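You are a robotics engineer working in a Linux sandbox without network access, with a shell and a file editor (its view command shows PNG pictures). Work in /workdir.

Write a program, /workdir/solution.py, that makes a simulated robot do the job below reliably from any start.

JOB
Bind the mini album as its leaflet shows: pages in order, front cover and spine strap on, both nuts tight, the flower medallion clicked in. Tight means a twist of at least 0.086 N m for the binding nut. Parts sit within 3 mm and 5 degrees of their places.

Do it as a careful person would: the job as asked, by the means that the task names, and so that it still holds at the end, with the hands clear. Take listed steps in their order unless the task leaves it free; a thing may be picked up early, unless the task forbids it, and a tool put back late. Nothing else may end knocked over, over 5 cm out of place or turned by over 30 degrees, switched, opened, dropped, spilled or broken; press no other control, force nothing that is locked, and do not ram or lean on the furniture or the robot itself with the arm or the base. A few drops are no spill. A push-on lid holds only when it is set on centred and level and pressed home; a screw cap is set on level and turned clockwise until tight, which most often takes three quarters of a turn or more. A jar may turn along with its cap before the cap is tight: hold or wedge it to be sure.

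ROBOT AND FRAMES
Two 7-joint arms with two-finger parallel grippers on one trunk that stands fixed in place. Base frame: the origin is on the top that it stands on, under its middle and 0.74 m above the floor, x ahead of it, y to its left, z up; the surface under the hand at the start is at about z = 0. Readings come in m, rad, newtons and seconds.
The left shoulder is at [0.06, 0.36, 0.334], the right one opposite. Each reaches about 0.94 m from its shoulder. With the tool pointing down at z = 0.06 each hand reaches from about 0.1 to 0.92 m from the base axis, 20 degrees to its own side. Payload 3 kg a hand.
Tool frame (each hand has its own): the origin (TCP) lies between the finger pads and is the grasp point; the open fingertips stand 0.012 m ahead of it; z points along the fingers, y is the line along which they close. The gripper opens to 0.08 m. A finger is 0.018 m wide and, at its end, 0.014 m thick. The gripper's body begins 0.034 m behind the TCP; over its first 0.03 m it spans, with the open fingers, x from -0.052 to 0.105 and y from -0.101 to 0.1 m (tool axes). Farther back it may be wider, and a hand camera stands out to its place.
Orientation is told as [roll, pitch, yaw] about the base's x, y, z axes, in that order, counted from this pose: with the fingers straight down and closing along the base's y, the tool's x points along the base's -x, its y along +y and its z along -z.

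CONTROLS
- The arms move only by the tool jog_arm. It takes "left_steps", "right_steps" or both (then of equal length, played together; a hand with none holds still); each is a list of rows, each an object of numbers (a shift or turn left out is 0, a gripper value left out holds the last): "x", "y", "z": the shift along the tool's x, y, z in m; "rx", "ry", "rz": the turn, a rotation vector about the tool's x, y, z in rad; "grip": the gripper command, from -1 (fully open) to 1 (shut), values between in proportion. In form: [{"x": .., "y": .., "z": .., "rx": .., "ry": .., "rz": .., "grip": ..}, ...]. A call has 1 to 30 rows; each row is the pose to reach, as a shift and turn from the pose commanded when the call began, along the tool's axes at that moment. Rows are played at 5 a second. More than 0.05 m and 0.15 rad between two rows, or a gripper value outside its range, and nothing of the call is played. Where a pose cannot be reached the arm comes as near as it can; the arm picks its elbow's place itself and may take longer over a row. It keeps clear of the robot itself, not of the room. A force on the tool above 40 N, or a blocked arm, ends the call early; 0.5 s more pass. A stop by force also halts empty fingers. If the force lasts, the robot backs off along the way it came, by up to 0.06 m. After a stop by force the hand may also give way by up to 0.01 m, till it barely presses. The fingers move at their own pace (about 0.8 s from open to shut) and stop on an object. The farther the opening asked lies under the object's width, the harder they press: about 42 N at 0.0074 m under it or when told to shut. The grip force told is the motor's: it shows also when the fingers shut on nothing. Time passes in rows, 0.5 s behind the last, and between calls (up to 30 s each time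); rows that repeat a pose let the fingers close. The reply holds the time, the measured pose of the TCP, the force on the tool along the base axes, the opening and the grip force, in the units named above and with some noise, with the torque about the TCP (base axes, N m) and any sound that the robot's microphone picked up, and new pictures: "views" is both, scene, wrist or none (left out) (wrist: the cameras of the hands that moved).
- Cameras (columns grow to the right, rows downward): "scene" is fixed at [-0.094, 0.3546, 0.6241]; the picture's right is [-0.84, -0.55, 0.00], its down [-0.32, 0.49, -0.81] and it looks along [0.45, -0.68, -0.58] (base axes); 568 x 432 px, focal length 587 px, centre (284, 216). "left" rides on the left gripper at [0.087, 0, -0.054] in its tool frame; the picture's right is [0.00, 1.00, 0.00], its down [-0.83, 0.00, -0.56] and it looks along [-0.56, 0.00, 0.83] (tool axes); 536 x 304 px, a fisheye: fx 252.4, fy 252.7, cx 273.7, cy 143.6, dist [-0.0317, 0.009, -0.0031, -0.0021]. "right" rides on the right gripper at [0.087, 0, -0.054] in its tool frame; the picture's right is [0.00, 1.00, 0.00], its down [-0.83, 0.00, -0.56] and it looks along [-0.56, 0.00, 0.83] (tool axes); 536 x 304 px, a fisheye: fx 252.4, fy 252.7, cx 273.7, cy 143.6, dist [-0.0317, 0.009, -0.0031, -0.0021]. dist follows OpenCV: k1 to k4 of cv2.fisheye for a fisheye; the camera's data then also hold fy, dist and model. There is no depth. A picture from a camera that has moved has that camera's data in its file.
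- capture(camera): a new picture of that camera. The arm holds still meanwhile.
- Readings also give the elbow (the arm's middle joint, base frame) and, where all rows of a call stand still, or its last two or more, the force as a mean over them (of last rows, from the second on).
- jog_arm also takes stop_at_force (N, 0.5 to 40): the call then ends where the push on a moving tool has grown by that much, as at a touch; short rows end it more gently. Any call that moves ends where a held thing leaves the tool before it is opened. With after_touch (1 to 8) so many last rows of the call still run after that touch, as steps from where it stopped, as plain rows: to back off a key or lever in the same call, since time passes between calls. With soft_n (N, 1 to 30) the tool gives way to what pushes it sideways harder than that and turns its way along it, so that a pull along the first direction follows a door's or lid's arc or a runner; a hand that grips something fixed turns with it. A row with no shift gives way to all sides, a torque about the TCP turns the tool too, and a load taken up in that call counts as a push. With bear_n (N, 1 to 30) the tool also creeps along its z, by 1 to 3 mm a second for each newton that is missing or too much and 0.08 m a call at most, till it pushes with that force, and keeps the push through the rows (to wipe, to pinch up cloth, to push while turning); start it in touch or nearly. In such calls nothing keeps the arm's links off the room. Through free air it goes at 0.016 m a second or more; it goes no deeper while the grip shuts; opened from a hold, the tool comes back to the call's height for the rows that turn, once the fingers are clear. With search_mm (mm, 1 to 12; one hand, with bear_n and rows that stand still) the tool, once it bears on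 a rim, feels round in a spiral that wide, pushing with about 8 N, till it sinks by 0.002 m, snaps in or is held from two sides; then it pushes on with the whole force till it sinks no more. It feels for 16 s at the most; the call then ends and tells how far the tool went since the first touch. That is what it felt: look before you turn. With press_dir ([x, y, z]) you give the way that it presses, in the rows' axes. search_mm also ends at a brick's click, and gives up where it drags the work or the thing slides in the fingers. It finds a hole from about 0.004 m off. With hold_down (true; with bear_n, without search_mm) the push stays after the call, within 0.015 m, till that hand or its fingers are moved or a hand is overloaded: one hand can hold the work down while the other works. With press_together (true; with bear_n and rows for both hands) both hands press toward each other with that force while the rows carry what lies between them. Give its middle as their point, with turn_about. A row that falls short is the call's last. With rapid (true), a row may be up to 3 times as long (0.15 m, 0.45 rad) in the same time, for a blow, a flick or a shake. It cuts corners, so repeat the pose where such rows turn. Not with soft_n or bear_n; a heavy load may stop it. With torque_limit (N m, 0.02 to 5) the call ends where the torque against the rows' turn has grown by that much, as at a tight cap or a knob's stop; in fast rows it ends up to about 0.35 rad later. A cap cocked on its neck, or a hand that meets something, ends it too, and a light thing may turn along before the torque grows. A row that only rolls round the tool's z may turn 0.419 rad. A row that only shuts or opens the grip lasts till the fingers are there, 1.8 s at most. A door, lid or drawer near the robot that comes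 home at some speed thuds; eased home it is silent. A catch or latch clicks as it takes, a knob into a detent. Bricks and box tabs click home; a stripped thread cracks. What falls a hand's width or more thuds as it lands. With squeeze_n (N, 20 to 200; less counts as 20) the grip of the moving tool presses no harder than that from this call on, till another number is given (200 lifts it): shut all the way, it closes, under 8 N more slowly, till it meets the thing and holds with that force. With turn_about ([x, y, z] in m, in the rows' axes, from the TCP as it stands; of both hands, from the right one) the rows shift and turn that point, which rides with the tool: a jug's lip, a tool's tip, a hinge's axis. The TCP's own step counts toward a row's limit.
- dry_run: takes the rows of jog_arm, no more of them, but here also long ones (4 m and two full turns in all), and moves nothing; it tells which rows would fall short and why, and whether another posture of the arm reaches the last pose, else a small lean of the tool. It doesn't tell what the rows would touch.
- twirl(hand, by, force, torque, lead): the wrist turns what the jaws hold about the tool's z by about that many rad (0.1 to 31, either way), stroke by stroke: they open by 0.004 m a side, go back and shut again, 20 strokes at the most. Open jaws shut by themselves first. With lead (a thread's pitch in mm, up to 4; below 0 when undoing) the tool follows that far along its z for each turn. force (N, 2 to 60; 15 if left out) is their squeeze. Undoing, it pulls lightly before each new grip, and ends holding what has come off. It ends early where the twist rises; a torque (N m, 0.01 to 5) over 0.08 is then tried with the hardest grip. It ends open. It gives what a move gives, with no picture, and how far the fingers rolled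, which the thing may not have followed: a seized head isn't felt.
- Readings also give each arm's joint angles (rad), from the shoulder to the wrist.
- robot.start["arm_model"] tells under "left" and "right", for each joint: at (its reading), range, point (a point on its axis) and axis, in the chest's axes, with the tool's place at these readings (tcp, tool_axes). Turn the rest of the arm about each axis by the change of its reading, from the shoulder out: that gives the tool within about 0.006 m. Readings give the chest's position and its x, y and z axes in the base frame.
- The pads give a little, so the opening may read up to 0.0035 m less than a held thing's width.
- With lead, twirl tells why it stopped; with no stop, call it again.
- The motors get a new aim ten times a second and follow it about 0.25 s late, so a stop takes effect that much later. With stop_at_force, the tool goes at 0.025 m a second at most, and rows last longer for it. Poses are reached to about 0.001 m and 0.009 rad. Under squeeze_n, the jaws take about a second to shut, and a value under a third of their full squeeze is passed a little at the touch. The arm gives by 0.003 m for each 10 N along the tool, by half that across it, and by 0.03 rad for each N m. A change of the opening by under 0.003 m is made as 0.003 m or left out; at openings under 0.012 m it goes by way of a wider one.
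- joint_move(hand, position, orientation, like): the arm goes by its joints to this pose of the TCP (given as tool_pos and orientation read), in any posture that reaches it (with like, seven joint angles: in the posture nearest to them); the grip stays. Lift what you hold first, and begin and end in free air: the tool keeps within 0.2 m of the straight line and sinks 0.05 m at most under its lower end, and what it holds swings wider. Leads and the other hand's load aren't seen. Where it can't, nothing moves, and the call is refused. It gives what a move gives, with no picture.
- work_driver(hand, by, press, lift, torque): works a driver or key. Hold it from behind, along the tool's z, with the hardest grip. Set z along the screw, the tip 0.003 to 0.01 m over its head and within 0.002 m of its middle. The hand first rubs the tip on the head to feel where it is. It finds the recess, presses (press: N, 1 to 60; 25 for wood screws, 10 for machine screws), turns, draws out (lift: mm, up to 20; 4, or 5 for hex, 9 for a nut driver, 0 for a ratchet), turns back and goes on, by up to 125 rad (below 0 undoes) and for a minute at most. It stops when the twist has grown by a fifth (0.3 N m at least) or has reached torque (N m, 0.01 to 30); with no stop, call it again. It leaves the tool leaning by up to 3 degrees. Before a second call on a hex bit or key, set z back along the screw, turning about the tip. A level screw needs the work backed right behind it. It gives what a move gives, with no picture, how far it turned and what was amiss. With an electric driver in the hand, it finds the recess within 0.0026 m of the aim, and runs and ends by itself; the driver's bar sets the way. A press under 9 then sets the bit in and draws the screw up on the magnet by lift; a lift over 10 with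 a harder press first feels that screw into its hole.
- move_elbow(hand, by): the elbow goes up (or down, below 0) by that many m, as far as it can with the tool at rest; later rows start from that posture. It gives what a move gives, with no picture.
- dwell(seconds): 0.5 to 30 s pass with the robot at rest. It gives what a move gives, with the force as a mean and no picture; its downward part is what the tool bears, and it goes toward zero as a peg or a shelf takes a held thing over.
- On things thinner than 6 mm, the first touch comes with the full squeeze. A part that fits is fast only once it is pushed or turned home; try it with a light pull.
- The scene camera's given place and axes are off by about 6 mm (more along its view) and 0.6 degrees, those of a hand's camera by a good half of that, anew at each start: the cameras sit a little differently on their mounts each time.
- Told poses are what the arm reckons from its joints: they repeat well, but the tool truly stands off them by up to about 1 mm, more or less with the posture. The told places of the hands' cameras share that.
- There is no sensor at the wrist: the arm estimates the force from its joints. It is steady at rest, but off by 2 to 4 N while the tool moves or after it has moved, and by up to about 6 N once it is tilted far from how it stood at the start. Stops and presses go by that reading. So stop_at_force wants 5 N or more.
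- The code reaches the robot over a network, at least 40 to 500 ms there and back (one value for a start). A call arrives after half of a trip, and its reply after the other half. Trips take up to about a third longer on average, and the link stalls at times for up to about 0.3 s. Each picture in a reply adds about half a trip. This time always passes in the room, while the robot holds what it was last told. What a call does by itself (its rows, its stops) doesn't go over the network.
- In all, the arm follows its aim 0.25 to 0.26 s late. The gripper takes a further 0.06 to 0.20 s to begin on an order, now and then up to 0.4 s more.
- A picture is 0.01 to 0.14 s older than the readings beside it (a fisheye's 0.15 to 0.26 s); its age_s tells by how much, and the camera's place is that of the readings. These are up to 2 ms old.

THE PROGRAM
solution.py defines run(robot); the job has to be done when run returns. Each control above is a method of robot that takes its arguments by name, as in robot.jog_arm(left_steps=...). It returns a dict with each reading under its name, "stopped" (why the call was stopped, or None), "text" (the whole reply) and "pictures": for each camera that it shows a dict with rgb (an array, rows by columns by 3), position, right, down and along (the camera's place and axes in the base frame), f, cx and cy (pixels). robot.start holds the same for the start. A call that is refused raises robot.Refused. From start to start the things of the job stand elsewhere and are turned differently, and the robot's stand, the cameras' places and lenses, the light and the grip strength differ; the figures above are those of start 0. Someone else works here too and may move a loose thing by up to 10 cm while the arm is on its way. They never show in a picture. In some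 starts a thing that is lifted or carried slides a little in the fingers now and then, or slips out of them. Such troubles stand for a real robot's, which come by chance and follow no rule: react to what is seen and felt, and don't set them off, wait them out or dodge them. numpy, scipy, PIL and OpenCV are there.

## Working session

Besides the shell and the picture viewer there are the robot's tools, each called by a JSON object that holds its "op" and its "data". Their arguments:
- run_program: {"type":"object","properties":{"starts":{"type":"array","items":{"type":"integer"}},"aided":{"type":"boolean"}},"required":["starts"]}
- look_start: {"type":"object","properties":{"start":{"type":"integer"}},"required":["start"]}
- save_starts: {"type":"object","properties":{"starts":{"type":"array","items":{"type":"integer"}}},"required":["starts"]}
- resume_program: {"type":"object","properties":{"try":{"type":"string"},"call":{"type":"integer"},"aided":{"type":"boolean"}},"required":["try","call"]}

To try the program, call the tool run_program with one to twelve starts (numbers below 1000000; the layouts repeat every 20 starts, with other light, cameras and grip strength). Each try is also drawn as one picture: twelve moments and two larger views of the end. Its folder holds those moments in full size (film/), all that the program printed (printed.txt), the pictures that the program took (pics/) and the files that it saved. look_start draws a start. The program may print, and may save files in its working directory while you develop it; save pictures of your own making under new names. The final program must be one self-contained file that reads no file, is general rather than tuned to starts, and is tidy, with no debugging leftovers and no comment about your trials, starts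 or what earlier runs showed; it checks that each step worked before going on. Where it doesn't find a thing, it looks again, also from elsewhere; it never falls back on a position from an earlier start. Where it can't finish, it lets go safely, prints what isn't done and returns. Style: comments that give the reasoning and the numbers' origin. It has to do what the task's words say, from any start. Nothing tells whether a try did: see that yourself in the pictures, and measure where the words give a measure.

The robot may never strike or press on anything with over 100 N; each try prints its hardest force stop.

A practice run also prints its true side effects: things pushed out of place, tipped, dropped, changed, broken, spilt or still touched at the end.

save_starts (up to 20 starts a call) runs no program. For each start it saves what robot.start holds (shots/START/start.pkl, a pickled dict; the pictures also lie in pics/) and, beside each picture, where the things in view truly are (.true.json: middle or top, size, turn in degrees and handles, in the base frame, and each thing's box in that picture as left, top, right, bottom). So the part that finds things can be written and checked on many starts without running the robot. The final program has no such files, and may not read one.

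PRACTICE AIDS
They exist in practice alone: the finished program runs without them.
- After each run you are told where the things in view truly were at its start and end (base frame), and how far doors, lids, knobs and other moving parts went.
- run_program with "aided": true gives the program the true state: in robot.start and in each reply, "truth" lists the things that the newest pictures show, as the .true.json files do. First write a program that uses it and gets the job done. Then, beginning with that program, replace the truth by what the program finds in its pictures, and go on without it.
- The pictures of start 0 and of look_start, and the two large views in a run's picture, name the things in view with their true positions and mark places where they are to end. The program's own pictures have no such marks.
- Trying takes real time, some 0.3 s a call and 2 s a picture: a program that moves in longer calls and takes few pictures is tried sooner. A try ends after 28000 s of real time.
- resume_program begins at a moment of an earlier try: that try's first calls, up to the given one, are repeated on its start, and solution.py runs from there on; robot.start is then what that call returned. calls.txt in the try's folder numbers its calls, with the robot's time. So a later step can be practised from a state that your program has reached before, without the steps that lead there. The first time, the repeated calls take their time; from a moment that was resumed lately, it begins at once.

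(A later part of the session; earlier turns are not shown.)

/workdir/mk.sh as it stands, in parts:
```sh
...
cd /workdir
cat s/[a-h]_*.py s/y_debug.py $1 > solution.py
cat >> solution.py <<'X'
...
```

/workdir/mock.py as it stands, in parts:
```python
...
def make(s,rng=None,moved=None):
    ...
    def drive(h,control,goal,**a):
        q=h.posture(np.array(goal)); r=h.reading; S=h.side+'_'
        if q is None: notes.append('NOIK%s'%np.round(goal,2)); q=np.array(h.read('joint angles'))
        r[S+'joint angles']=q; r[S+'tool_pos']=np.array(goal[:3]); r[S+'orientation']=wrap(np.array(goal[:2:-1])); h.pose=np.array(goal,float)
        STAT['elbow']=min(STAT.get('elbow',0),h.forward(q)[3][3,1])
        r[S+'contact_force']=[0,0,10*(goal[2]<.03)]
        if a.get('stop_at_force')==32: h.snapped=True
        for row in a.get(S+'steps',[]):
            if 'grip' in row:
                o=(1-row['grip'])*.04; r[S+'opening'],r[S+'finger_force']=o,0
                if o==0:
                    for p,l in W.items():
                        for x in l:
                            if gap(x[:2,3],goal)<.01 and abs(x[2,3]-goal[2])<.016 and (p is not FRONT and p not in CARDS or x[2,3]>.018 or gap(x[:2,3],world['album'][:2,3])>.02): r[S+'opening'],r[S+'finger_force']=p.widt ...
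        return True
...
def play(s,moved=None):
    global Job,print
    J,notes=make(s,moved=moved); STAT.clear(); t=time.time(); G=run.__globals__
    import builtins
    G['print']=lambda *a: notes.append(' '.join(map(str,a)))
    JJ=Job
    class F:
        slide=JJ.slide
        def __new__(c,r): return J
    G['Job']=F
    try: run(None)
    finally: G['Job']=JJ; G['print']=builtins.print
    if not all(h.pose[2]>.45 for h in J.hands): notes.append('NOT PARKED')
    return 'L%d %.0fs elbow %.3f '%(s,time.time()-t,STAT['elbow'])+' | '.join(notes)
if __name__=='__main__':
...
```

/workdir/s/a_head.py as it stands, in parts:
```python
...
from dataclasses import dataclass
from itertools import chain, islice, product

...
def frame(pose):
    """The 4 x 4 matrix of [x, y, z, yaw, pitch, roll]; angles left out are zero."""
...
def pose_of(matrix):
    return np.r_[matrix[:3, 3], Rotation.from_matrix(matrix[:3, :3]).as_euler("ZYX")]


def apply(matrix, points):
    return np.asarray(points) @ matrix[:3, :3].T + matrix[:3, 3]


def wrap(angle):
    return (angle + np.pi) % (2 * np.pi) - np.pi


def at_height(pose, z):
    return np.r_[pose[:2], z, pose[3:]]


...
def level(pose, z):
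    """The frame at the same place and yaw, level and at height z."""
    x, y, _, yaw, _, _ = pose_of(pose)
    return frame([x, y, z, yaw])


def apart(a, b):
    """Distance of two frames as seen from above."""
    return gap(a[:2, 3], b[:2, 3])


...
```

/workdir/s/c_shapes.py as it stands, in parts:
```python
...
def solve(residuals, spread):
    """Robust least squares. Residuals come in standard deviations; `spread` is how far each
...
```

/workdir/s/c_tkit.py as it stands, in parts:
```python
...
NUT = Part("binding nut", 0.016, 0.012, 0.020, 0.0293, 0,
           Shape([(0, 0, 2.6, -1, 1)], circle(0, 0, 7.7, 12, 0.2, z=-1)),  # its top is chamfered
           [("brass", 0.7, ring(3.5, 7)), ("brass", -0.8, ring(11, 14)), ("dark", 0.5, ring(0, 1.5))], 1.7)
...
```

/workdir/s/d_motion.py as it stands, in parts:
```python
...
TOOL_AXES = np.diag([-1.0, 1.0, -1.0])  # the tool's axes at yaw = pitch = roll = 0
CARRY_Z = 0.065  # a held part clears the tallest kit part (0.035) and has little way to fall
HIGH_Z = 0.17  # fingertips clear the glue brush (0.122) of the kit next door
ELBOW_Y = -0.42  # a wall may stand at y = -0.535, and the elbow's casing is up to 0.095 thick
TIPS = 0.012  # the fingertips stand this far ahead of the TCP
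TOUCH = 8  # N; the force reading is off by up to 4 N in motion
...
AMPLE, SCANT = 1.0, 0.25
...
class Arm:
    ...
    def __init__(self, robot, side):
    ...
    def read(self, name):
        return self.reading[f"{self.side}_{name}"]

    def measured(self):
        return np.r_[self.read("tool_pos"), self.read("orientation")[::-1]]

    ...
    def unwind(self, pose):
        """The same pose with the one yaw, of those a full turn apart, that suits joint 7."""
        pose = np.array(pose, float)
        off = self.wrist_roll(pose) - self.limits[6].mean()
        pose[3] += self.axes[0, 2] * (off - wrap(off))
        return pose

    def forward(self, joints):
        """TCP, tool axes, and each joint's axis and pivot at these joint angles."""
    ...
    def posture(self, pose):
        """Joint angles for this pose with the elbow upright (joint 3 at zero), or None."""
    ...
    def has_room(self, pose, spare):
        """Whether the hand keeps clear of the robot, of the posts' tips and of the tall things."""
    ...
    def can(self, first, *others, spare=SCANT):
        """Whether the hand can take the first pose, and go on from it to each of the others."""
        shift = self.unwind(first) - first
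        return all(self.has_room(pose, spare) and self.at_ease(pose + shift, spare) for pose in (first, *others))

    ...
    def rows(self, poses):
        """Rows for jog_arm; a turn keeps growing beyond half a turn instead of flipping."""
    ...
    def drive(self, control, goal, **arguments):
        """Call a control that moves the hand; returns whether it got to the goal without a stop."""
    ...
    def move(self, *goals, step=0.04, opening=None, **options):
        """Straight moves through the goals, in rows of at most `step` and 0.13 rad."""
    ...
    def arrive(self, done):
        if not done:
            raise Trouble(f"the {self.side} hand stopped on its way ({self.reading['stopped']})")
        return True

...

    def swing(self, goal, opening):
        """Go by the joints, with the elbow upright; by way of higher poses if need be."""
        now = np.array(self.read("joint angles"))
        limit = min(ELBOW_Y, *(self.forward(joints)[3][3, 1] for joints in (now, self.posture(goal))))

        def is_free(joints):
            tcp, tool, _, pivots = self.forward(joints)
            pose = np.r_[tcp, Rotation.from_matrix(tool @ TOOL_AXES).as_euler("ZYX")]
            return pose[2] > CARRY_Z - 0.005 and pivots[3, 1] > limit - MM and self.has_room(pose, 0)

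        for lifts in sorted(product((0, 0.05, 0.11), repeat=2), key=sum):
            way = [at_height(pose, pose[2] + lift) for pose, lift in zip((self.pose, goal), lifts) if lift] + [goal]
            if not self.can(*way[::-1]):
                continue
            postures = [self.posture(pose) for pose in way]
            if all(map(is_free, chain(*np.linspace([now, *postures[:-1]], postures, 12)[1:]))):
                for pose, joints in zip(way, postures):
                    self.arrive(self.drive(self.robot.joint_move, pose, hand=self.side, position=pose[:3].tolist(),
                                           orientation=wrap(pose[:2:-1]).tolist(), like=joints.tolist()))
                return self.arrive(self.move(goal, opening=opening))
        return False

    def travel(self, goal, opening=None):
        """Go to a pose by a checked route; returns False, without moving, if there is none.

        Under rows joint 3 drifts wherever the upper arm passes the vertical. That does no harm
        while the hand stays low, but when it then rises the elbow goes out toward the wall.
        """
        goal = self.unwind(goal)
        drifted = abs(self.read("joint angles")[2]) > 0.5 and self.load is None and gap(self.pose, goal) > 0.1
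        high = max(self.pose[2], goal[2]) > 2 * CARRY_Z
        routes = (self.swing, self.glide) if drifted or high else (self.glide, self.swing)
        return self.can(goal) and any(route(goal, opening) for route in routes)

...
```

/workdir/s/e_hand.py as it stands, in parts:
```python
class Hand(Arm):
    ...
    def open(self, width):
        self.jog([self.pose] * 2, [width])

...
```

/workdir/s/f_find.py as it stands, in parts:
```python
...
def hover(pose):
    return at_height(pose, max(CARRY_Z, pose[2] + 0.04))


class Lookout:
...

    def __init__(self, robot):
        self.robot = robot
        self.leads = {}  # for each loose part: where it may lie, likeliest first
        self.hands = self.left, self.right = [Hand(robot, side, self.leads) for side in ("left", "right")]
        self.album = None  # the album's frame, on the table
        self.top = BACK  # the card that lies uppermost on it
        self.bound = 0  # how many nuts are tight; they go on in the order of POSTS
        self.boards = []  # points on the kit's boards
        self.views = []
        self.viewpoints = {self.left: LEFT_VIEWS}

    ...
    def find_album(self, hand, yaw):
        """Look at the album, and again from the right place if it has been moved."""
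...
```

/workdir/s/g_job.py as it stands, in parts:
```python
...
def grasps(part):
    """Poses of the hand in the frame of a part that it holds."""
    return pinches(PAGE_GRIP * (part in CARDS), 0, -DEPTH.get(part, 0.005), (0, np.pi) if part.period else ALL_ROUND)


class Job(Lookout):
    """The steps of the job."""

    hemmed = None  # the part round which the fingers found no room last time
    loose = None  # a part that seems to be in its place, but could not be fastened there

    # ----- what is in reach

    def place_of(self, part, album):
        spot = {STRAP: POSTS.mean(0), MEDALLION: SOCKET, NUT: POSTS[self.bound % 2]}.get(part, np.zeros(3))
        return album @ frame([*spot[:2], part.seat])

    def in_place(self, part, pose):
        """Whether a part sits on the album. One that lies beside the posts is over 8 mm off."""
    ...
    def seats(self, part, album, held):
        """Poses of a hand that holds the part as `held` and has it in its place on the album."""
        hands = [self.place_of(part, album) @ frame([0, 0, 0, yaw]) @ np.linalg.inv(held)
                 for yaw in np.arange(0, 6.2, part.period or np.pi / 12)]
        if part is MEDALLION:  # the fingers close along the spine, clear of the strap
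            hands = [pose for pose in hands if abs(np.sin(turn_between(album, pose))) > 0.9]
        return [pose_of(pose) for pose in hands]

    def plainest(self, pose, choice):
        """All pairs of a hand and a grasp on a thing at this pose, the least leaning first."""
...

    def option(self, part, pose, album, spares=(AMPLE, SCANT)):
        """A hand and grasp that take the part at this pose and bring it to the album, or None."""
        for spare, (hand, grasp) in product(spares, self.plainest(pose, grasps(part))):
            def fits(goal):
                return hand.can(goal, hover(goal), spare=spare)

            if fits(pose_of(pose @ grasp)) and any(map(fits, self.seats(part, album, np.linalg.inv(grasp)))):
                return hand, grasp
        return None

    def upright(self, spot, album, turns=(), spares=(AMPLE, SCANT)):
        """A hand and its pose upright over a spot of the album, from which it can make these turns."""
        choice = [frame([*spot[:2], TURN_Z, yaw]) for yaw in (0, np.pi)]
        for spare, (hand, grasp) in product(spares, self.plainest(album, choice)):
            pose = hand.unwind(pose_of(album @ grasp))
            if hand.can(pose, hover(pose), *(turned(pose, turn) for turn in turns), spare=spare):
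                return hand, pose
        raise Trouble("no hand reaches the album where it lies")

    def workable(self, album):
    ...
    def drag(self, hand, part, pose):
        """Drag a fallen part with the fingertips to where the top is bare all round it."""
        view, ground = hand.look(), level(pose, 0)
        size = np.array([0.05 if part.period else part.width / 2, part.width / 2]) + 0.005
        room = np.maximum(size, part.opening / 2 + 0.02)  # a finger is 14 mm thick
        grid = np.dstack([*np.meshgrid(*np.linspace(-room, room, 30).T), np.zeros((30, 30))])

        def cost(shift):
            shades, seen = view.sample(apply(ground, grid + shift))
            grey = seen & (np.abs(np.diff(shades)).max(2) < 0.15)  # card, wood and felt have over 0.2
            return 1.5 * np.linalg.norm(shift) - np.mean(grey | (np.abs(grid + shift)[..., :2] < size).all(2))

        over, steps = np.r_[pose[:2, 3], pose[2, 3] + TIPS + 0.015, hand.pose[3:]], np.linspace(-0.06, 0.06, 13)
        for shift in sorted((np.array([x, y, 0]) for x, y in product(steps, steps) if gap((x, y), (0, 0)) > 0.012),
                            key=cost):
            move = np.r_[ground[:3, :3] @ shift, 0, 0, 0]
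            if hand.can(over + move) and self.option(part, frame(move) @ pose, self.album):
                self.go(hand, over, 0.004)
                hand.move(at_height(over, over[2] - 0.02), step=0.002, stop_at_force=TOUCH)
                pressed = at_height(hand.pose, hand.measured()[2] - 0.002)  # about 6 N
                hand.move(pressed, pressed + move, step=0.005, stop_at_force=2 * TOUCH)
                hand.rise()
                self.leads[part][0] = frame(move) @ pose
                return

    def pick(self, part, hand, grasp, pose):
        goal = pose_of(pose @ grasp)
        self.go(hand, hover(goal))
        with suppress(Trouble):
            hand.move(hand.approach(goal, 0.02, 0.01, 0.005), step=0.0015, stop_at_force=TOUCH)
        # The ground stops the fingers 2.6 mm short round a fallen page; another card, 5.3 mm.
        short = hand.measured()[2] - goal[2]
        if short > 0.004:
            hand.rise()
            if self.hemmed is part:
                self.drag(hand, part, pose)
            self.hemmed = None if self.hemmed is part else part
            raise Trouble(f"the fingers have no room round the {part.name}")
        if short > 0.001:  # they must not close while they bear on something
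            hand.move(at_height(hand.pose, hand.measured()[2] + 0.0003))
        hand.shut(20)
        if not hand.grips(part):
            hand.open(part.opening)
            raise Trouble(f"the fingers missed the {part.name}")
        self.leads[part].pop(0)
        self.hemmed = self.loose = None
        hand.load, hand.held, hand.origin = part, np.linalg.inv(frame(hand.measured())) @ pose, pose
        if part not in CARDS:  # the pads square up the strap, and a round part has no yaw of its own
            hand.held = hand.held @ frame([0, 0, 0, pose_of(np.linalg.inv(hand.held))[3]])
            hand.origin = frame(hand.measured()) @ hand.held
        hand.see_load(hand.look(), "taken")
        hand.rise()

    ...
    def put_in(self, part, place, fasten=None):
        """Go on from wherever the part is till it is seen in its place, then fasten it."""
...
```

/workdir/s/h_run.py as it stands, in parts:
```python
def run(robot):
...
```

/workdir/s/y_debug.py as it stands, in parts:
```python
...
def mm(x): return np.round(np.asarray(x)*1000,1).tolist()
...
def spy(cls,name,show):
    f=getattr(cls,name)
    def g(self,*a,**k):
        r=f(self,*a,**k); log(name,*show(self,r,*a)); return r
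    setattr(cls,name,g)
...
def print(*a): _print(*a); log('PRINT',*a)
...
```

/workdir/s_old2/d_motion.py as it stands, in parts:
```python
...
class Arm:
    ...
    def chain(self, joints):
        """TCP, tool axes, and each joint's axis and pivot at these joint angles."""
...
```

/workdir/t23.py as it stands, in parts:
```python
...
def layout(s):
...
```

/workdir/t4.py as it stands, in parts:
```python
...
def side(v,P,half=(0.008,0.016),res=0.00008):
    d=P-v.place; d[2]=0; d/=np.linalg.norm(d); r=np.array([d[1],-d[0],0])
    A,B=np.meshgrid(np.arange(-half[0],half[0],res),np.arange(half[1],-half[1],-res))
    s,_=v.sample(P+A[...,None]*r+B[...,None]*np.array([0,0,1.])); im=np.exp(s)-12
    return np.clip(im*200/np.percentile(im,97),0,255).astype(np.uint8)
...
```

```bash
cd /workdir
python - <<'EOF'
p='s/d_motion.py'; t=open(p).read()
a=t.index('    def swing(self'); b=t.index('    def travel(self')
t=t[:a]+'''    def sweeps_clear(self, postures):
        """Whether the arm has room as its joints go from each of these postures to the next.

        Neither hand nor elbow may bulge toward the wall, and the hand has to stay about upright.
        """
        def shape(joints):
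            tcp, tool, _, pivots = self.forward(joints)
            return np.r_[tcp, Rotation.from_matrix(tool @ TOOL_AXES).as_euler("ZYX")], pivots[3, 1]

        ends, elbows = zip(*map(shape, (postures[0], postures[-1])))
        hand_y, elbow_y = min(pose[1] for pose in ends) - 0.03, min(ELBOW_Y, *elbows) - 0.005
        tilt = max(np.hypot(*pose[4:]) for pose in ends) + 0.2
        return all(pose[2] > CARRY_Z - 0.005 and pose[1] > min(hand_y, ELBOW_Y + 0.03) and elbow > elbow_y
                   and np.hypot(*pose[4:]) < tilt and self.has_room(pose, 0)
                   for pose, elbow in map(shape, chain(*np.linspace(postures[:-1], postures[1:], 12)[1:])))

    def swing(self, goal, opening):
        """Go by the joints, which sets the elbow upright, and come down by rows.

        Low down the wrist is nearly stretched, and there the robot may choose quite another posture.
        """
        for up, down in product((0, 0.06, 0.11), (0.11, 0.07) if goal[2] < LOW_Z else (0, 0.06, 0.11)):
            way = [at_height(self.pose, self.pose[2] + up)] * (up > 0) + [at_height(goal, goal[2] + down)]
            if self.can(goal, *way) and self.sweeps_clear([self.read("joint angles"), *map(self.posture, way)]):
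                for pose in way:
                    self.arrive(self.drive(self.robot.joint_move, pose, hand=self.side, position=pose[:3].tolist(),
                                           orientation=wrap(pose[:2:-1]).tolist(), like=self.posture(pose).tolist()))
                return self.arrive(self.move(goal, opening=opening))
        return False

'''+t[b:]
t=t.replace("max(self.pose[2], goal[2]) > 2 * CARRY_Z","max(self.pose[2], goal[2]) > LOW_Z")
t=t.replace("HIGH_Z = 0.17 ","LOW_Z = 0.135  # up to here the upper arm does not lean far back\nHIGH_Z = 0.17 ")
open(p,'w').write(t)

p='s/f_find.py'; t=open(p).read()
t=t.replace('''        with suppress(Trouble):
            self.find_album(self.left, 0)
            return
''','''        for hand in sorted(self.hands, key=lambda hand: hand.pose[2]):  # the one at work first
            with suppress(Trouble):
                self.find_album(hand, 0)
                return
''')
open(p,'w').write(t)

p='s/g_job.py'; t=open(p).read()
t=t.replace('''    hemmed = None  # the part round which the fingers found no room last time
    loose = None  # a part that seems to be in its place, but could not be fastened there
''','''    def __init__(self, robot):
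        super().__init__(robot)
        self.snags = []  # where the fingertips were stopped on their way down round the part at hand
        self.loose = None  # a part that seems to be in its place, but could not be fastened there
''')
old=t[t.index("    def option(self"):t.index("    def upright(self")]
new='''    def option(self, part, pose, album, spares=(AMPLE, SCANT)):
        """A hand and grasp that take the part at this pose and bring it to the album, or None."""
        others = [lead[:3, 3] for lead in self.leads.get(part, []) if apart(lead, pose) > part.width]
        others = np.reshape(others + self.snags, (-1, 3))

        def snagged(choice):  # a finger measures 18 by 14 mm, and a nut 16 mm across
            x, y, _ = np.abs(apply(np.linalg.inv(level(pose @ choice[1], 0)), others)).T
            return np.sum((x < 0.02) & (y < part.opening / 2 + 0.028))

        for _, choices in groupby(sorted(self.plainest(pose, grasps(part)), key=snagged), snagged):
            for spare, (hand, grasp) in product(spares, choices):
                def fits(goal):
                    return hand.can(goal, hover(goal), spare=spare)

                if fits(pose_of(pose @ grasp)) and any(map(fits, self.seats(part, album, np.linalg.inv(grasp)))):
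                    return hand, grasp
        return None

'''
t=t.replace(old,new)
t=t.replace('''            if self.hemmed is part:
                self.drag(hand, part, pose)
            self.hemmed = None if self.hemmed is part else part
''','''            self.snags += list(apply(frame(goal), np.outer([1, -1], [0, part.opening / 2 + 0.007, 0])))
            if len(self.snags) > 2 and part.period and pose[2, 3] < part.rest - 0.003:
                self.drag(hand, part, pose)
''')
t=t.replace("        self.hemmed = self.loose = None\n","        self.snags, self.loose = [], None\n")
t=t.replace("                self.leads[part][0] = frame(move) @ pose\n","                self.leads[part][0], self.snags = frame(move) @ pose, []\n")
t=t.replace("size = np.array([0.05 if part.period else part.width / 2, part.width / 2]) + 0.005","size = np.array([0.05, part.width / 2]) + 0.005")
t=t.replace('"""Drag a fallen part with','"""Drag a fallen card or strap with')
open(p,'w').write(t)
p='s/a_head.py'; t=open(p).read(); t=t.replace("chain, islice","chain, groupby, islice"); open(p,'w').write(t)

p='s/y_debug.py'; t=open(p).read()
t+='''spy(Hand,'shut',lambda s,r,q:(mm(s.measured()),s.read('opening'),s.read('finger_force'),s.read('contact_force')))
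'''
open(p,'w').write(t)

p='mock.py'; t=open(p).read()
t=t.replace("        r[S+'joint angles']=q;","""        if DRIFT and 'like' not in a and goal[2]<.135: q=drifted(h,np.array(goal),q)
        r[S+'joint angles']=q;""")
t=t.replace("STAT={}\n","""STAT={}
DRIFT=float(os.environ.get('DRIFT',0))
def drifted(h,pose,q):
    d=DRIFT*(1 if abs(q[1])<.25 else .3); wanted,free=frame(pose)[:3,:3]@TOOL_AXES,[0,1,3,4,5,6]; j=q.copy()
    for k in range(40):
        step3=np.clip(d-j[2],-.1,.1); j[2]+=step3; j[0]-=step3
        tcp,tool,axes,piv=h.forward(j); miss=np.r_[pose[:3]-tcp,Rotation.from_matrix(wanted@tool.T).as_rotvec()]
        if np.linalg.norm(miss)<.002 and step3==0: return j if np.all((j>h.limits[:,0])&(j<h.limits[:,1])) else q
        Jc=np.c_[np.cross(axes,tcp-piv),axes].T[:,free]; st=np.linalg.solve(Jc.T@Jc+1e-4*np.eye(6),Jc.T@miss); j[free]+=st*min(1,.3/abs(st).max())
    return q
""")
open(p,'w').write(t)
EOF
cat > mockall.sh <<'EOF'
export OMP_NUM_THREADS=1; (python mock.py 0 1 2 3 4 5 6 7 8 9 > /tmp/a.txt 2>&1 &  python mock.py 10 11 12 13 14 15 16 17 18 19 > /tmp/b.txt 2>&1; wait); cat /tmp/a.txt /tmp/b.txt | cut -c1-420 | grep -v "[0-9] The album is bound"
EOF
for d in 0 0.6 -0.6 1.2 -1.2; do echo DRIFT $d; DRIFT=$d bash mockall.sh; done
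```

```text
DRIFT 0
L0 3s elbow -0.412 slide [0.02, -0.0, 0.0] | The album is bound.
A step did not work out: the binding nut is not to be found
A step did not work out: the binding nut is not to be found
A step did not work out: the binding nut is not to be found
A step did not work out: the binding nut is not to be found
A step did not work out: the binding nut is not to be found
A step did not work out: the binding nut is not to be found
A step did not work out: the binding nut is not to be found
A step did not work out: the binding nut is not to be found
A step did not work out: the binding nut is not to be found
A step did not work out: the binding nut is not to be found
L14 89s elbow -0.461 slide [0.1, 0.04, 0.0] | highglide r [0.33, -0.28, 0.06, -1.64, 0.3]>[0.4, -0.36, 0.5, 0.0, 0.0] | highglide r [0.33, -0.28, 0.06, -1.64, 0.3]>[0.4, -0.36, 0.5, 0.0, 0.0] | loadswing r binding nut | noroute r [0.4, -0.36, 0.5, 0.0, 0.0]>[0.22, -0.54, 0.07, -0.24, -0.25] | noroute r [0.4, -0.36, 0.5, 0.0, 0.0]>[0.21, -0.58, 0.07, -0.24, -0.25] | noroute r [0.4, -0.36, 0.5, 0.0, 0.0]>[0.22, -0.54, 
L19 2s elbow -0.420 loadswing l flower medallion | The album is bound.
DRIFT 0.6
L0 3s elbow -0.422 slide [0.02, -0.0, 0.0] | The album is bound.
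A step did not work out: the binding nut is not to be found
A step did not work out: the binding nut is not to be found
A step did not work out: the binding nut is not to be found
A step did not work out: the binding nut is not to be found
A step did not work out: the binding nut is not to be found
A step did not work out: the binding nut is not to be found
A step did not work out: the binding nut is not to be found
A step did not work out: the binding nut is not to be found
A step did not work out: the binding nut is not to be found
A step did not work out: the binding nut is not to be found
L14 89s elbow -0.501 slide [0.1, 0.04, 0.0] | loadswing r binding nut | noroute r [0.4, -0.36, 0.5, 0.0, 0.0]>[0.22, -0.54, 0.07, -0.24, -0.25] | noroute r [0.4, -0.36, 0.5, 0.0, 0.0]>[0.21, -0.58, 0.07, -0.24, -0.25] | noroute r [0.4, -0.36, 0.5, 0.0, 0.0]>[0.22, -0.54, 0.07, -0.24, -0.25] | noroute r [0.4, -0.36, 0.5, 0.0, 0.0]>[0.21, -0.58, 0.07, -0.24, -0.25] | noroute r [0.4, -0.36, 0.5, 0.0, 0.0]>[0.22, -0.54, 
L19 2s elbow -0.420 loadswing l flower medallion | The album is bound.
DRIFT -0.6
L0 3s elbow -0.402 slide [0.02, -0.0, 0.0] | The album is bound.
A step did not work out: the binding nut is not to be found
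A step did not work out: the binding nut is not to be found
A step did not work out: the binding nut is not to be found
A step did not work out: the binding nut is not to be found
A step did not work out: the binding nut is not to be found
A step did not work out: the binding nut is not to be found
A step did not work out: the binding nut is not to be found
A step did not work out: the binding nut is not to be found
A step did not work out: the binding nut is not to be found
A step did not work out: the binding nut is not to be found
L14 82s elbow -0.421 slide [0.1, 0.04, 0.0] | highglide r [0.33, -0.28, 0.06, -1.64, 0.3]>[0.4, -0.36, 0.5, 0.0, 0.0] | highglide r [0.33, -0.28, 0.06, -1.64, 0.3]>[0.4, -0.36, 0.5, 0.0, 0.0] | loadswing r binding nut | noroute r [0.4, -0.36, 0.5, 0.0, 0.0]>[0.22, -0.54, 0.07, -0.24, -0.25] | noroute r [0.4, -0.36, 0.5, 0.0, 0.0]>[0.21, -0.58, 0.07, -0.24, -0.25] | noroute r [0.4, -0.36, 0.5, 0.0, 0.0]>[0.22, -0.54, 
L19 2s elbow -0.420 loadswing l flower medallion | The album is bound.
DRIFT 1.2
L0 3s elbow -0.638 slide [0.02, -0.0, 0.0] | The album is bound.
L4 2s elbow -0.482 highglide r [0.27, -0.1, 0.06, 0.28, 0.0]>[0.4, -0.36, 0.5, 0.0, 0.0] | The album is bound.
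L6 2s elbow -0.418 highglide l [0.22, 0.0, 0.08, -0.02, 0.0]>[0.4, 0.36, 0.5, 0.0, 0.0] | highglide r [0.22, -0.05, 0.06, 0.56, 0.0]>[0.4, -0.36, 0.5, 0.0, 0.0] | The album is bound.
L7 3s elbow -0.479 highglide r [0.26, -0.1, 0.06, 0.02, 0.0]>[0.4, -0.36, 0.5, 0.0, 0.0] | The album is bound.
L8 3s elbow -0.433 highglide r [0.24, -0.06, 0.06, 0.14, 0.0]>[0.4, -0.36, 0.5, 0.0, 0.0] | highglide l [0.27, -0.0, 0.08, -0.12, 0.0]>[0.4, 0.36, 0.5, 0.0, 0.0] | highglide r [0.27, -0.05, 0.06, 0.19, 0.0]>[0.4, -0.36, 0.5, 0.0, 0.0] | highglide l [0.21, -0.01, 0.08, -0.12, 0.0]>[0.4, 0.36, 0.5, 0.0, 0.0] | highglide r [0.21, -0.06, 0.06, 0.19, 0.0]>[0.4, -0.36, 0.5, 0.0, 0.0] | The album is bound.
L13 2s elbow -0.461 highglide l [0.21, -0.03, 0.08, 0.05, 0.0]>[0.4, 0.36, 0.5, 0.0, 0.0] | highglide r [0.22, -0.08, 0.06, 0.36, 0.0]>[0.4, -0.36, 0.5, 0.0, 0.0] | The album is bound.
A step did not work out: the binding nut is not to be found
A step did not work out: the binding nut is not to be found
A step did not work out: the binding nut is not to be found
A step did not work out: the binding nut is not to be found
A step did not work out: the binding nut is not to be found
A step did not work out: the binding nut is not to be found
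A step did not work out: the binding nut is not to be found
A step did not work out: the binding nut is not to be found
A step did not work out: the binding nut is not to be found
A step did not work out: the binding nut is not to be found
L14 79s elbow -0.603 slide [0.1, 0.04, 0.0] | loadswing r binding nut | noroute r [0.4, -0.36, 0.5, 0.0, 0.0]>[0.22, -0.54, 0.07, -0.24, -0.25] | noroute r [0.4, -0.36, 0.5, 0.0, 0.0]>[0.21, -0.58, 0.07, -0.24, -0.25] | noroute r [0.4, -0.36, 0.5, 0.0, 0.0]>[0.22, -0.54, 0.07, -0.24, -0.25] | noroute r [0.4, -0.36, 0.5, 0.0, 0.0]>[0.21, -0.58, 0.07, -0.24, -0.25] | noroute r [0.4, -0.36, 0.5, 0.0, 0.0]>[0.22, -0.54, 
L17 2s elbow -0.489 highglide r [0.31, -0.11, 0.06, 0.07, 0.0]>[0.4, -0.36, 0.5, 0.0, 0.0] | The album is bound.
L18 2s elbow -0.470 highglide r [0.23, -0.09, 0.06, 0.14, 0.0]>[0.4, -0.36, 0.5, 0.0, 0.0] | highglide l [0.27, -0.04, 0.08, -0.12, 0.0]>[0.4, 0.36, 0.5, 0.0, 0.0] | highglide r [0.26, -0.09, 0.06, 0.19, 0.0]>[0.4, -0.36, 0.5, 0.0, 0.0] | The album is bound.
L19 2s elbow -0.420 highglide r [0.16, -0.06, 0.06, 0.17, 0.0]>[0.4, -0.36, 0.5, 0.0, 0.0] | highglide l [0.19, -0.0, 0.08, -0.09, 0.0]>[0.4, 0.36, 0.5, 0.0, 0.0] | highglide r [0.19, -0.05, 0.06, 0.22, 0.0]>[0.4, -0.36, 0.5, 0.0, 0.0] | loadswing l flower medallion | The album is bound.
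DRIFT -1.2
L0 3s elbow -0.407 slide [0.02, -0.0, 0.0] | The album is bound.
L4 2s elbow -0.404 highglide r [0.27, -0.1, 0.06, 0.28, 0.0]>[0.4, -0.36, 0.5, 0.0, 0.0] | The album is bound.
L5 3s elbow -0.362 highglide r [0.19, -0.04, 0.06, -0.21, 0.0]>[0.4, -0.36, 0.5, 0.0, 0.0] | The album is bound.
L6 2s elbow -0.395 highglide l [0.22, 0.0, 0.08, -0.02, 0.0]>[0.4, 0.36, 0.5, 0.0, 0.0] | highglide r [0.22, -0.05, 0.06, 0.56, 0.0]>[0.4, -0.36, 0.5, 0.0, 0.0] | The album is bound.
L7 2s elbow -0.411 highglide r [0.26, -0.1, 0.06, 0.02, 0.0]>[0.4, -0.36, 0.5, 0.0, 0.0] | The album is bound.
L8 3s elbow -0.375 highglide r [0.24, -0.06, 0.06, 0.14, 0.0]>[0.4, -0.36, 0.5, 0.0, 0.0] | highglide l [0.27, -0.0, 0.08, -0.12, 0.0]>[0.4, 0.36, 0.5, 0.0, 0.0] | highglide r [0.27, -0.05, 0.06, 0.19, 0.0]>[0.4, -0.36, 0.5, 0.0, 0.0] | highglide l [0.21, -0.01, 0.08, -0.12, 0.0]>[0.4, 0.36, 0.5, 0.0, 0.0] | highglide r [0.21, -0.06, 0.06, 0.19, 0.0]>[0.4, -0.36, 0.5, 0.0, 0.0] | The album is bound.
L11 2s elbow -0.360 highglide r [0.2, -0.05, 0.06, -0.44, 0.0]>[0.4, -0.36, 0.5, 0.0, 0.0] | The album is bound.
L13 2s elbow -0.399 highglide l [0.21, -0.03, 0.08, 0.05, 0.0]>[0.4, 0.36, 0.5, 0.0, 0.0] | highglide r [0.22, -0.08, 0.06, 0.36, 0.0]>[0.4, -0.36, 0.5, 0.0, 0.0] | The album is bound.
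A step did not work out: the binding nut is not to be found
A step did not work out: the binding nut is not to be found
A step did not work out: the binding nut is not to be found
A step did not work out: the binding nut is not to be found
A step did not work out: the binding nut is not to be found
A step did not work out: the binding nut is not to be found
A step did not work out: the binding nut is not to be found
A step did not work out: the binding nut is not to be found
A step did not work out: the binding nut is not to be found
A step did not work out: the binding nut is not to be found
L14 82s elbow -0.410 slide [0.1, 0.04, 0.0] | highglide r [0.33, -0.28, 0.06, -1.64, 0.3]>[0.4, -0.36, 0.5, 0.0, 0.0] | highglide r [0.33, -0.28, 0.06, -1.64, 0.3]>[0.4, -0.36, 0.5, 0.0, 0.0] | loadswing r binding nut | noroute r [0.4, -0.36, 0.5, 0.0, 0.0]>[0.22, -0.54, 0.07, -0.24, -0.25] | noroute r [0.4, -0.36, 0.5, 0.0, 0.0]>[0.21, -0.58, 0.07, -0.24, -0.25] | noroute r [0.4, -0.36, 0.5, 0.0, 0.0]>[0.22, -0.54, 
L17 2s elbow -0.383 highglide r [0.31, -0.11, 0.06, 0.07, 0.0]>[0.4, -0.36, 0.5, 0.0, 0.0] | The album is bound.
L18 2s elbow -0.405 highglide r [0.23, -0.09, 0.06, 0.14, 0.0]>[0.4, -0.36, 0.5, 0.0, 0.0] | highglide l [0.27, -0.04, 0.08, -0.12, 0.0]>[0.4, 0.36, 0.5, 0.0, 0.0] | highglide r [0.26, -0.09, 0.06, 0.19, 0.0]>[0.4, -0.36, 0.5, 0.0, 0.0] | The album is bound.
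L19 3s elbow -0.420 highglide r [0.16, -0.06, 0.06, 0.17, 0.0]>[0.4, -0.36, 0.5, 0.0, 0.0] | highglide l [0.19, -0.0, 0.08, -0.09, 0.0]>[0.4, 0.36, 0.5, 0.0, 0.0] | highglide r [0.19, -0.05, 0.06, 0.22, 0.0]>[0.4, -0.36, 0.5, 0.0, 0.0] | loadswing l flower medallion | The album is bound.
```

```bash
cd /workdir && python - <<'EOF'
p='s/d_motion.py'; t=open(p).read()
a=t.index('    def sweeps_clear(self'); b=t.index('    def travel(self')
t=t[:a]+'''    def sweeps_clear(self, first, last):
        """Whether the arm has room as its joints go straight from one posture to another.

        Neither hand nor elbow may bulge toward the wall, and the hand has to stay about upright.
        """
        poses, elbows = [], []
        for joints in np.linspace(first, last, 12):
            tcp, tool, _, pivots = self.forward(joints)
            poses.append(np.r_[tcp, Rotation.from_matrix(tool @ TOOL_AXES).as_euler("ZYX")])
            elbows.append(pivots[3, 1])
        _, y, z, _, pitch, roll = np.transpose(poses)
        limits = ((y, WALL_Y + 0.15, 0.02), (np.array(elbows), WALL_Y + 0.115, 0.005), (z, CARRY_Z, 0.005),
                  (-np.hypot(pitch, roll), 0, 0.2))
        return (all(values.min() > min(least, values[0], values[-1]) - slack for values, least, slack in limits)
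                and all(self.has_room(pose, 0) for pose in poses[1:]))

    def gates(self, pose, heights):
        """Where a swing may begin or end: at a high pose itself, else over it at one of these
        heights. There the hand is best level, and 0.32 from the base, where it can be."""
        if pose[2] > LOW_Z:
            gates = [pose, at_height(pose, pose[2] + 0.06)]
        else:
            away = pose[:2] - self.base
            outer = np.r_[self.base + away * max(1, 0.32 / np.linalg.norm(away)), pose[2:4], 0, 0]
            gates = [at_height(gate, max(z, pose[2])) for gate in (outer, pose) for z in heights]
        return [gate for gate in gates if self.can(gate, (gate + pose) / 2)]

    def swing(self, goal, opening):
        """Go by the joints, which sets the elbow upright. The last stretch is left to rows, as low
        down the wrist is nearly straight and the robot may choose quite another posture."""
        ends = self.gates(goal, (HIGH_Z, LOW_Z))
        for start in self.gates(self.pose, (0.105, LOW_Z)) if ends else ():
            self.arrive(self.move(start))
            for end in ends:
                if self.sweeps_clear(self.read("joint angles"), self.posture(end)):
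                    self.arrive(self.drive(self.robot.joint_move, end, hand=self.side, position=end[:3].tolist(),
                                           orientation=wrap(end[:2:-1]).tolist(), like=self.posture(end).tolist()))
                    return self.arrive(self.move(goal, opening=opening))
        return False

'''+t[b:]
t=t.replace("ELBOW_Y = -0.42  # a wall may stand at y = -0.535, and the elbow's casing is up to 0.095 thick\n","WALL_Y = -0.535  # the nearest that the side wall comes; the hand spans 0.1, the elbow 0.095\n")
t=t.replace("returns False, without moving, if there is none","returns False if there is none")
open(p,'w').write(t)
p='mock.py'; t=open(p).read()
t=t.replace("+' | '.join(notes)","+' | '.join(dict.fromkeys(notes))").replace("G=run.__globals__","G=run.__globals__; assert G is Job.put_in.__globals__ or 1")
t=t.replace("    G['print']=lambda","    Job.put_in.__globals__['print']=G['print']=lambda").replace("G['print']=builtins.print","Job.put_in.__globals__['print']=G['print']=builtins.print")
open(p,'w').write(t)
EOF
for d in 0 0.6 -0.6 1.2 -1.2; do echo DRIFT $d; DRIFT=$d bash mockall.sh | cut -c1-260; done
```

```text
DRIFT 0
L0 3s elbow -0.412 slide [0.02, -0.0, 0.0] | The album is bound.
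L14 80s elbow -0.461 slide [0.1, 0.04, 0.0] | highglide r [0.33, -0.28, 0.06, -1.64, 0.3]>[0.4, -0.36, 0.5, 0.0, 0.0] | loadswing r binding nut | noroute r [0.4, -0.36, 0.5, 0.0, 0.0]>[0.22, -0.54, 0.07, -0.24, -0.25] | noroute r [0.4, -0.36, 0.5, 0.0, 0.0]>[0
L19 2s elbow -0.400 loadswing l flower medallion | The album is bound.
DRIFT 0.6
L0 3s elbow -0.422 slide [0.02, -0.0, 0.0] | The album is bound.
L14 84s elbow -0.501 slide [0.1, 0.04, 0.0] | highglide r [0.33, -0.28, 0.06, -1.64, 0.3]>[0.4, -0.36, 0.5, 0.0, 0.0] | loadswing r binding nut | noroute r [0.4, -0.36, 0.5, 0.0, 0.0]>[0.22, -0.54, 0.07, -0.24, -0.25] | noroute r [0.4, -0.36, 0.5, 0.0, 0.0]>[0
L19 3s elbow -0.400 loadswing l flower medallion | The album is bound.
DRIFT -0.6
L0 3s elbow -0.402 slide [0.02, -0.0, 0.0] | The album is bound.
L14 76s elbow -0.421 slide [0.1, 0.04, 0.0] | highglide r [0.33, -0.28, 0.06, -1.64, 0.3]>[0.4, -0.36, 0.5, 0.0, 0.0] | loadswing r binding nut | noroute r [0.4, -0.36, 0.5, 0.0, 0.0]>[0.22, -0.54, 0.07, -0.24, -0.25] | noroute r [0.4, -0.36, 0.5, 0.0, 0.0]>[0
L19 2s elbow -0.400 loadswing l flower medallion | The album is bound.
DRIFT 1.2
L0 3s elbow -0.638 slide [0.02, -0.0, 0.0] | The album is bound.
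L14 79s elbow -0.603 slide [0.1, 0.04, 0.0] | highglide r [0.33, -0.28, 0.06, -1.64, 0.3]>[0.4, -0.36, 0.5, 0.0, 0.0] | loadswing r binding nut | noroute r [0.4, -0.36, 0.5, 0.0, 0.0]>[0.22, -0.54, 0.07, -0.24, -0.25] | noroute r [0.4, -0.36, 0.5, 0.0, 0.0]>[0
L19 3s elbow -0.406 loadswing l flower medallion | The album is bound.
DRIFT -1.2
L0 3s elbow -0.407 slide [0.02, -0.0, 0.0] | The album is bound.
L14 76s elbow -0.446 slide [0.1, 0.04, 0.0] | highglide r [0.33, -0.28, 0.06, -1.64, 0.3]>[0.4, -0.36, 0.5, 0.0, 0.0] | loadswing r binding nut | noroute r [0.4, -0.36, 0.5, 0.0, 0.0]>[0.22, -0.54, 0.07, -0.24, -0.25] | noroute r [0.4, -0.36, 0.5, 0.0, 0.0]>[0
L19 3s elbow -0.400 loadswing l flower medallion | The album is bound.
```

```bash
cd /workdir && cat > t31.py <<'EOF'
from t23 import *
J=layout(14); R=J.right
J.album=frame([.33,-.284,0,-1.64])
for i,p in enumerate(J.leads[NUT]):
    J.bound=i; print('nut',p[:2,3])
    for h in J.hands:
      for g in grasps(NUT):
        q=pose_of(p@g)
        for name,sp in (('A',AMPLE),('S',SCANT)):
            if h.can(q,hover(q),spare=sp):
                seats=[s for s in J.seats(NUT,J.album,np.linalg.inv(g)) if h.can(s,hover(s),spare=sp)]
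                print(' ',h.side[0],name,'yaw %.0f pitch %.2f'%(q[3]*57.3,q[4]),'seats',len(seats),'gates',[np.round(x[[2,4]],2).tolist() for x in h.gates(h.unwind(hover(q)),(HIGH_Z,LOW_Z))],np.round(h.posture(h.unwind(q))[[1,3,4,5,6]],2)); break
print(R.limits)
EOF
python t31.py | cut -c1-200
```

```text
nut [ 0.22 -0.51]
  r S yaw 108 pitch 0.30 seats 20 gates [] [ 0.18  2.92 -2.62  0.26 -0.07]
  r S yaw -12 pitch -0.35 seats 13 gates [] [ 0.17  2.94  2.62  0.32 -3.1 ]
  r S yaw -102 pitch 0.55 seats 20 gates [[0.17, 0.0], [0.14, 0.0]] [0.18 2.93 0.87 0.57 0.05]
  r A yaw -87 pitch 0.55 seats 20 gates [[0.17, 0.0], [0.14, 0.0], [0.17, 0.55], [0.14, 0.55]] [0.19 2.9  0.63 0.59 0.05]
  r A yaw -72 pitch 0.55 seats 20 gates [[0.17, 0.0], [0.14, 0.0], [0.17, 0.55], [0.14, 0.55]] [0.2  2.89 0.41 0.6  0.04]
  r A yaw -57 pitch 0.55 seats 20 gates [[0.17, 0.0], [0.14, 0.0], [0.17, 0.55], [0.14, 0.55]] [0.2  2.88 0.2  0.61 0.02]
  r A yaw -42 pitch 0.55 seats 20 gates [[0.17, 0.0], [0.14, 0.0], [0.17, 0.55], [0.14, 0.55]] [ 0.2   2.87  0.    0.62 -0.  ]
  r A yaw -27 pitch 0.55 seats 20 gates [[0.17, 0.0], [0.14, 0.0], [0.17, 0.55], [0.14, 0.55]] [ 0.2   2.88 -0.2   0.61 -0.02]
  r A yaw -12 pitch 0.55 seats 20 gates [[0.17, 0.0], [0.14, 0.0], [0.17, 0.55], [0.14, 0.55]] [ 0.2   2.89 -0.41  0.6  -0.04]
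  r A yaw 3 pitch 0.55 seats 20 gates [[0.17, 0.0], [0.14, 0.0], [0.17, 0.55], [0.14, 0.55]] [ 0.19  2.9  -0.63  0.59 -0.05]
  r S yaw 18 pitch 0.55 seats 20 gates [[0.17, 0.0], [0.14, 0.0]] [ 0.18  2.93 -0.87  0.57 -0.05]
nut [ 0.22 -0.54]
  r A yaw -14 pitch -0.25 seats 12 gates [] [ 0.22  2.85  2.5   0.19 -2.97]
  r S yaw 1 pitch -0.25 seats 14 gates [] [ 0.21  2.88  2.26  0.21 -2.97]
  r S yaw -179 pitch 0.30 seats 20 gates [] [0.19 2.9  2.26 0.26 0.14]
  r S yaw -59 pitch 0.30 seats 20 gates [[0.17, 0.0], [0.14, 0.0]] [0.16 2.98 0.21 0.3  0.  ]
  r S yaw -44 pitch 0.30 seats 20 gates [[0.17, 0.0], [0.14, 0.0]] [ 0.16  2.98 -0.07  0.3  -0.  ]
  r S yaw 91 pitch 0.30 seats 20 gates [] [ 0.2   2.89 -2.39  0.26 -0.13]
  r S yaw 166 pitch -0.35 seats 14 gates [] [ 0.16  2.95 -0.57  0.37 -3.18]
  r S yaw -14 pitch -0.35 seats 14 gates [] [ 0.19  2.9   2.52  0.31 -3.05]
  r S yaw 1 pitch -0.35 seats 14 gates [] [ 0.18  2.91  2.25  0.32 -3.04]
  r S yaw 91 pitch -0.35 seats 14 gates [[0.17, 0.0], [0.14, 0.0]] [ 0.17  2.95  0.69  0.37 -3.09]
  r S yaw 106 pitch -0.35 seats 14 gates [[0.17, 0.0], [0.14, 0.0], [0.17, -0.35], [0.14, -0.35]] [ 0.16  2.95  0.44  0.37 -3.11]
  r S yaw 121 pitch -0.35 seats 14 gates [[0.17, 0.0], [0.14, 0.0], [0.17, -0.35], [0.14, -0.35]] [ 0.16  2.95  0.19  0.38 -3.13]
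  r S yaw 136 pitch -0.35 seats 14 gates [[0.17, 0.0], [0.14, 0.0], [0.17, -0.35], [0.14, -0.35]] [ 0.16  2.95 -0.06  0.38 -3.15]
  r S yaw 151 pitch -0.35 seats 14 gates [[0.17, 0.0], [0.14, 0.0], [0.17, -0.35], [0.14, -0.35]] [ 0.16  2.95 -0.32  0.37 -3.16]
  r S yaw -134 pitch 0.55 seats 20 gates [] [0.18 2.92 1.3  0.56 0.07]
  r A yaw -119 pitch 0.55 seats 20 gates [[0.17, 0.0], [0.14, 0.0], [0.17, 0.55], [0.14, 0.55]] [0.19 2.9  1.03 0.58 0.08]
  r A yaw -104 pitch 0.55 seats 20 gates [[0.17, 0.0], [0.14, 0.0], [0.17, 0.55], [0.14, 0.55]] [0.2  2.87 0.78 0.59 0.09]
  r A yaw -89 pitch 0.55 seats 20 gates [[0.17, 0.0], [0.14, 0.0], [0.17, 0.55], [0.14, 0.55]] [0.21 2.85 0.55 0.61 0.08]
  r A yaw -74 pitch 0.55 seats 20 gates [[0.17, 0.0], [0.14, 0.0], [0.17, 0.55], [0.14, 0.55]] [0.22 2.83 0.34 0.63 0.06]
  r A yaw -59 pitch 0.55 seats 20 gates [[0.17, 0.0], [0.14, 0.0], [0.17, 0.55], [0.14, 0.55]] [0.23 2.82 0.14 0.64 0.03]
  r A yaw -44 pitch 0.55 seats 20 gates [[0.17, 0.0], [0.14, 0.0], [0.17, 0.55], [0.14, 0.55]] [ 0.23  2.82 -0.05  0.65 -0.01]
  r A yaw -29 pitch 0.55 seats 20 gates [[0.17, 0.0], [0.14, 0.0], [0.17, 0.55], [0.14, 0.55]] [ 0.22  2.83 -0.24  0.64 -0.04]
  r A yaw -14 pitch 0.55 seats 20 gates [[0.17, 0.0], [0.14, 0.0], [0.17, 0.55], [0.14, 0.55]] [ 0.22  2.84 -0.44  0.62 -0.07]
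  r A yaw 1 pitch 0.55 seats 20 gates [[0.17, 0.0], [0.14, 0.0], [0.17, 0.55], [0.14, 0.55]] [ 0.21  2.86 -0.66  0.6  -0.08]
  r A yaw 16 pitch 0.55 seats 20 gates [[0.17, 0.0], [0.14, 0.0], [0.17, 0.55], [0.14, 0.55]] [ 0.2   2.89 -0.91  0.58 -0.09]
  r S yaw 31 pitch 0.55 seats 20 gates [[0.14, 0.0]] [ 0.19  2.91 -1.17  0.57 -0.08]
  r S yaw 46 pitch 0.55 seats 20 gates [] [ 0.18  2.93 -1.45  0.55 -0.06]
[[-2.86  2.86]
 [-1.73  1.73]
 [-2.86  2.86]
 [ 0.1   3.04]
 [-2.86  2.86]
 [-0.58  3.12]
 [-3.65  2.08]]
```

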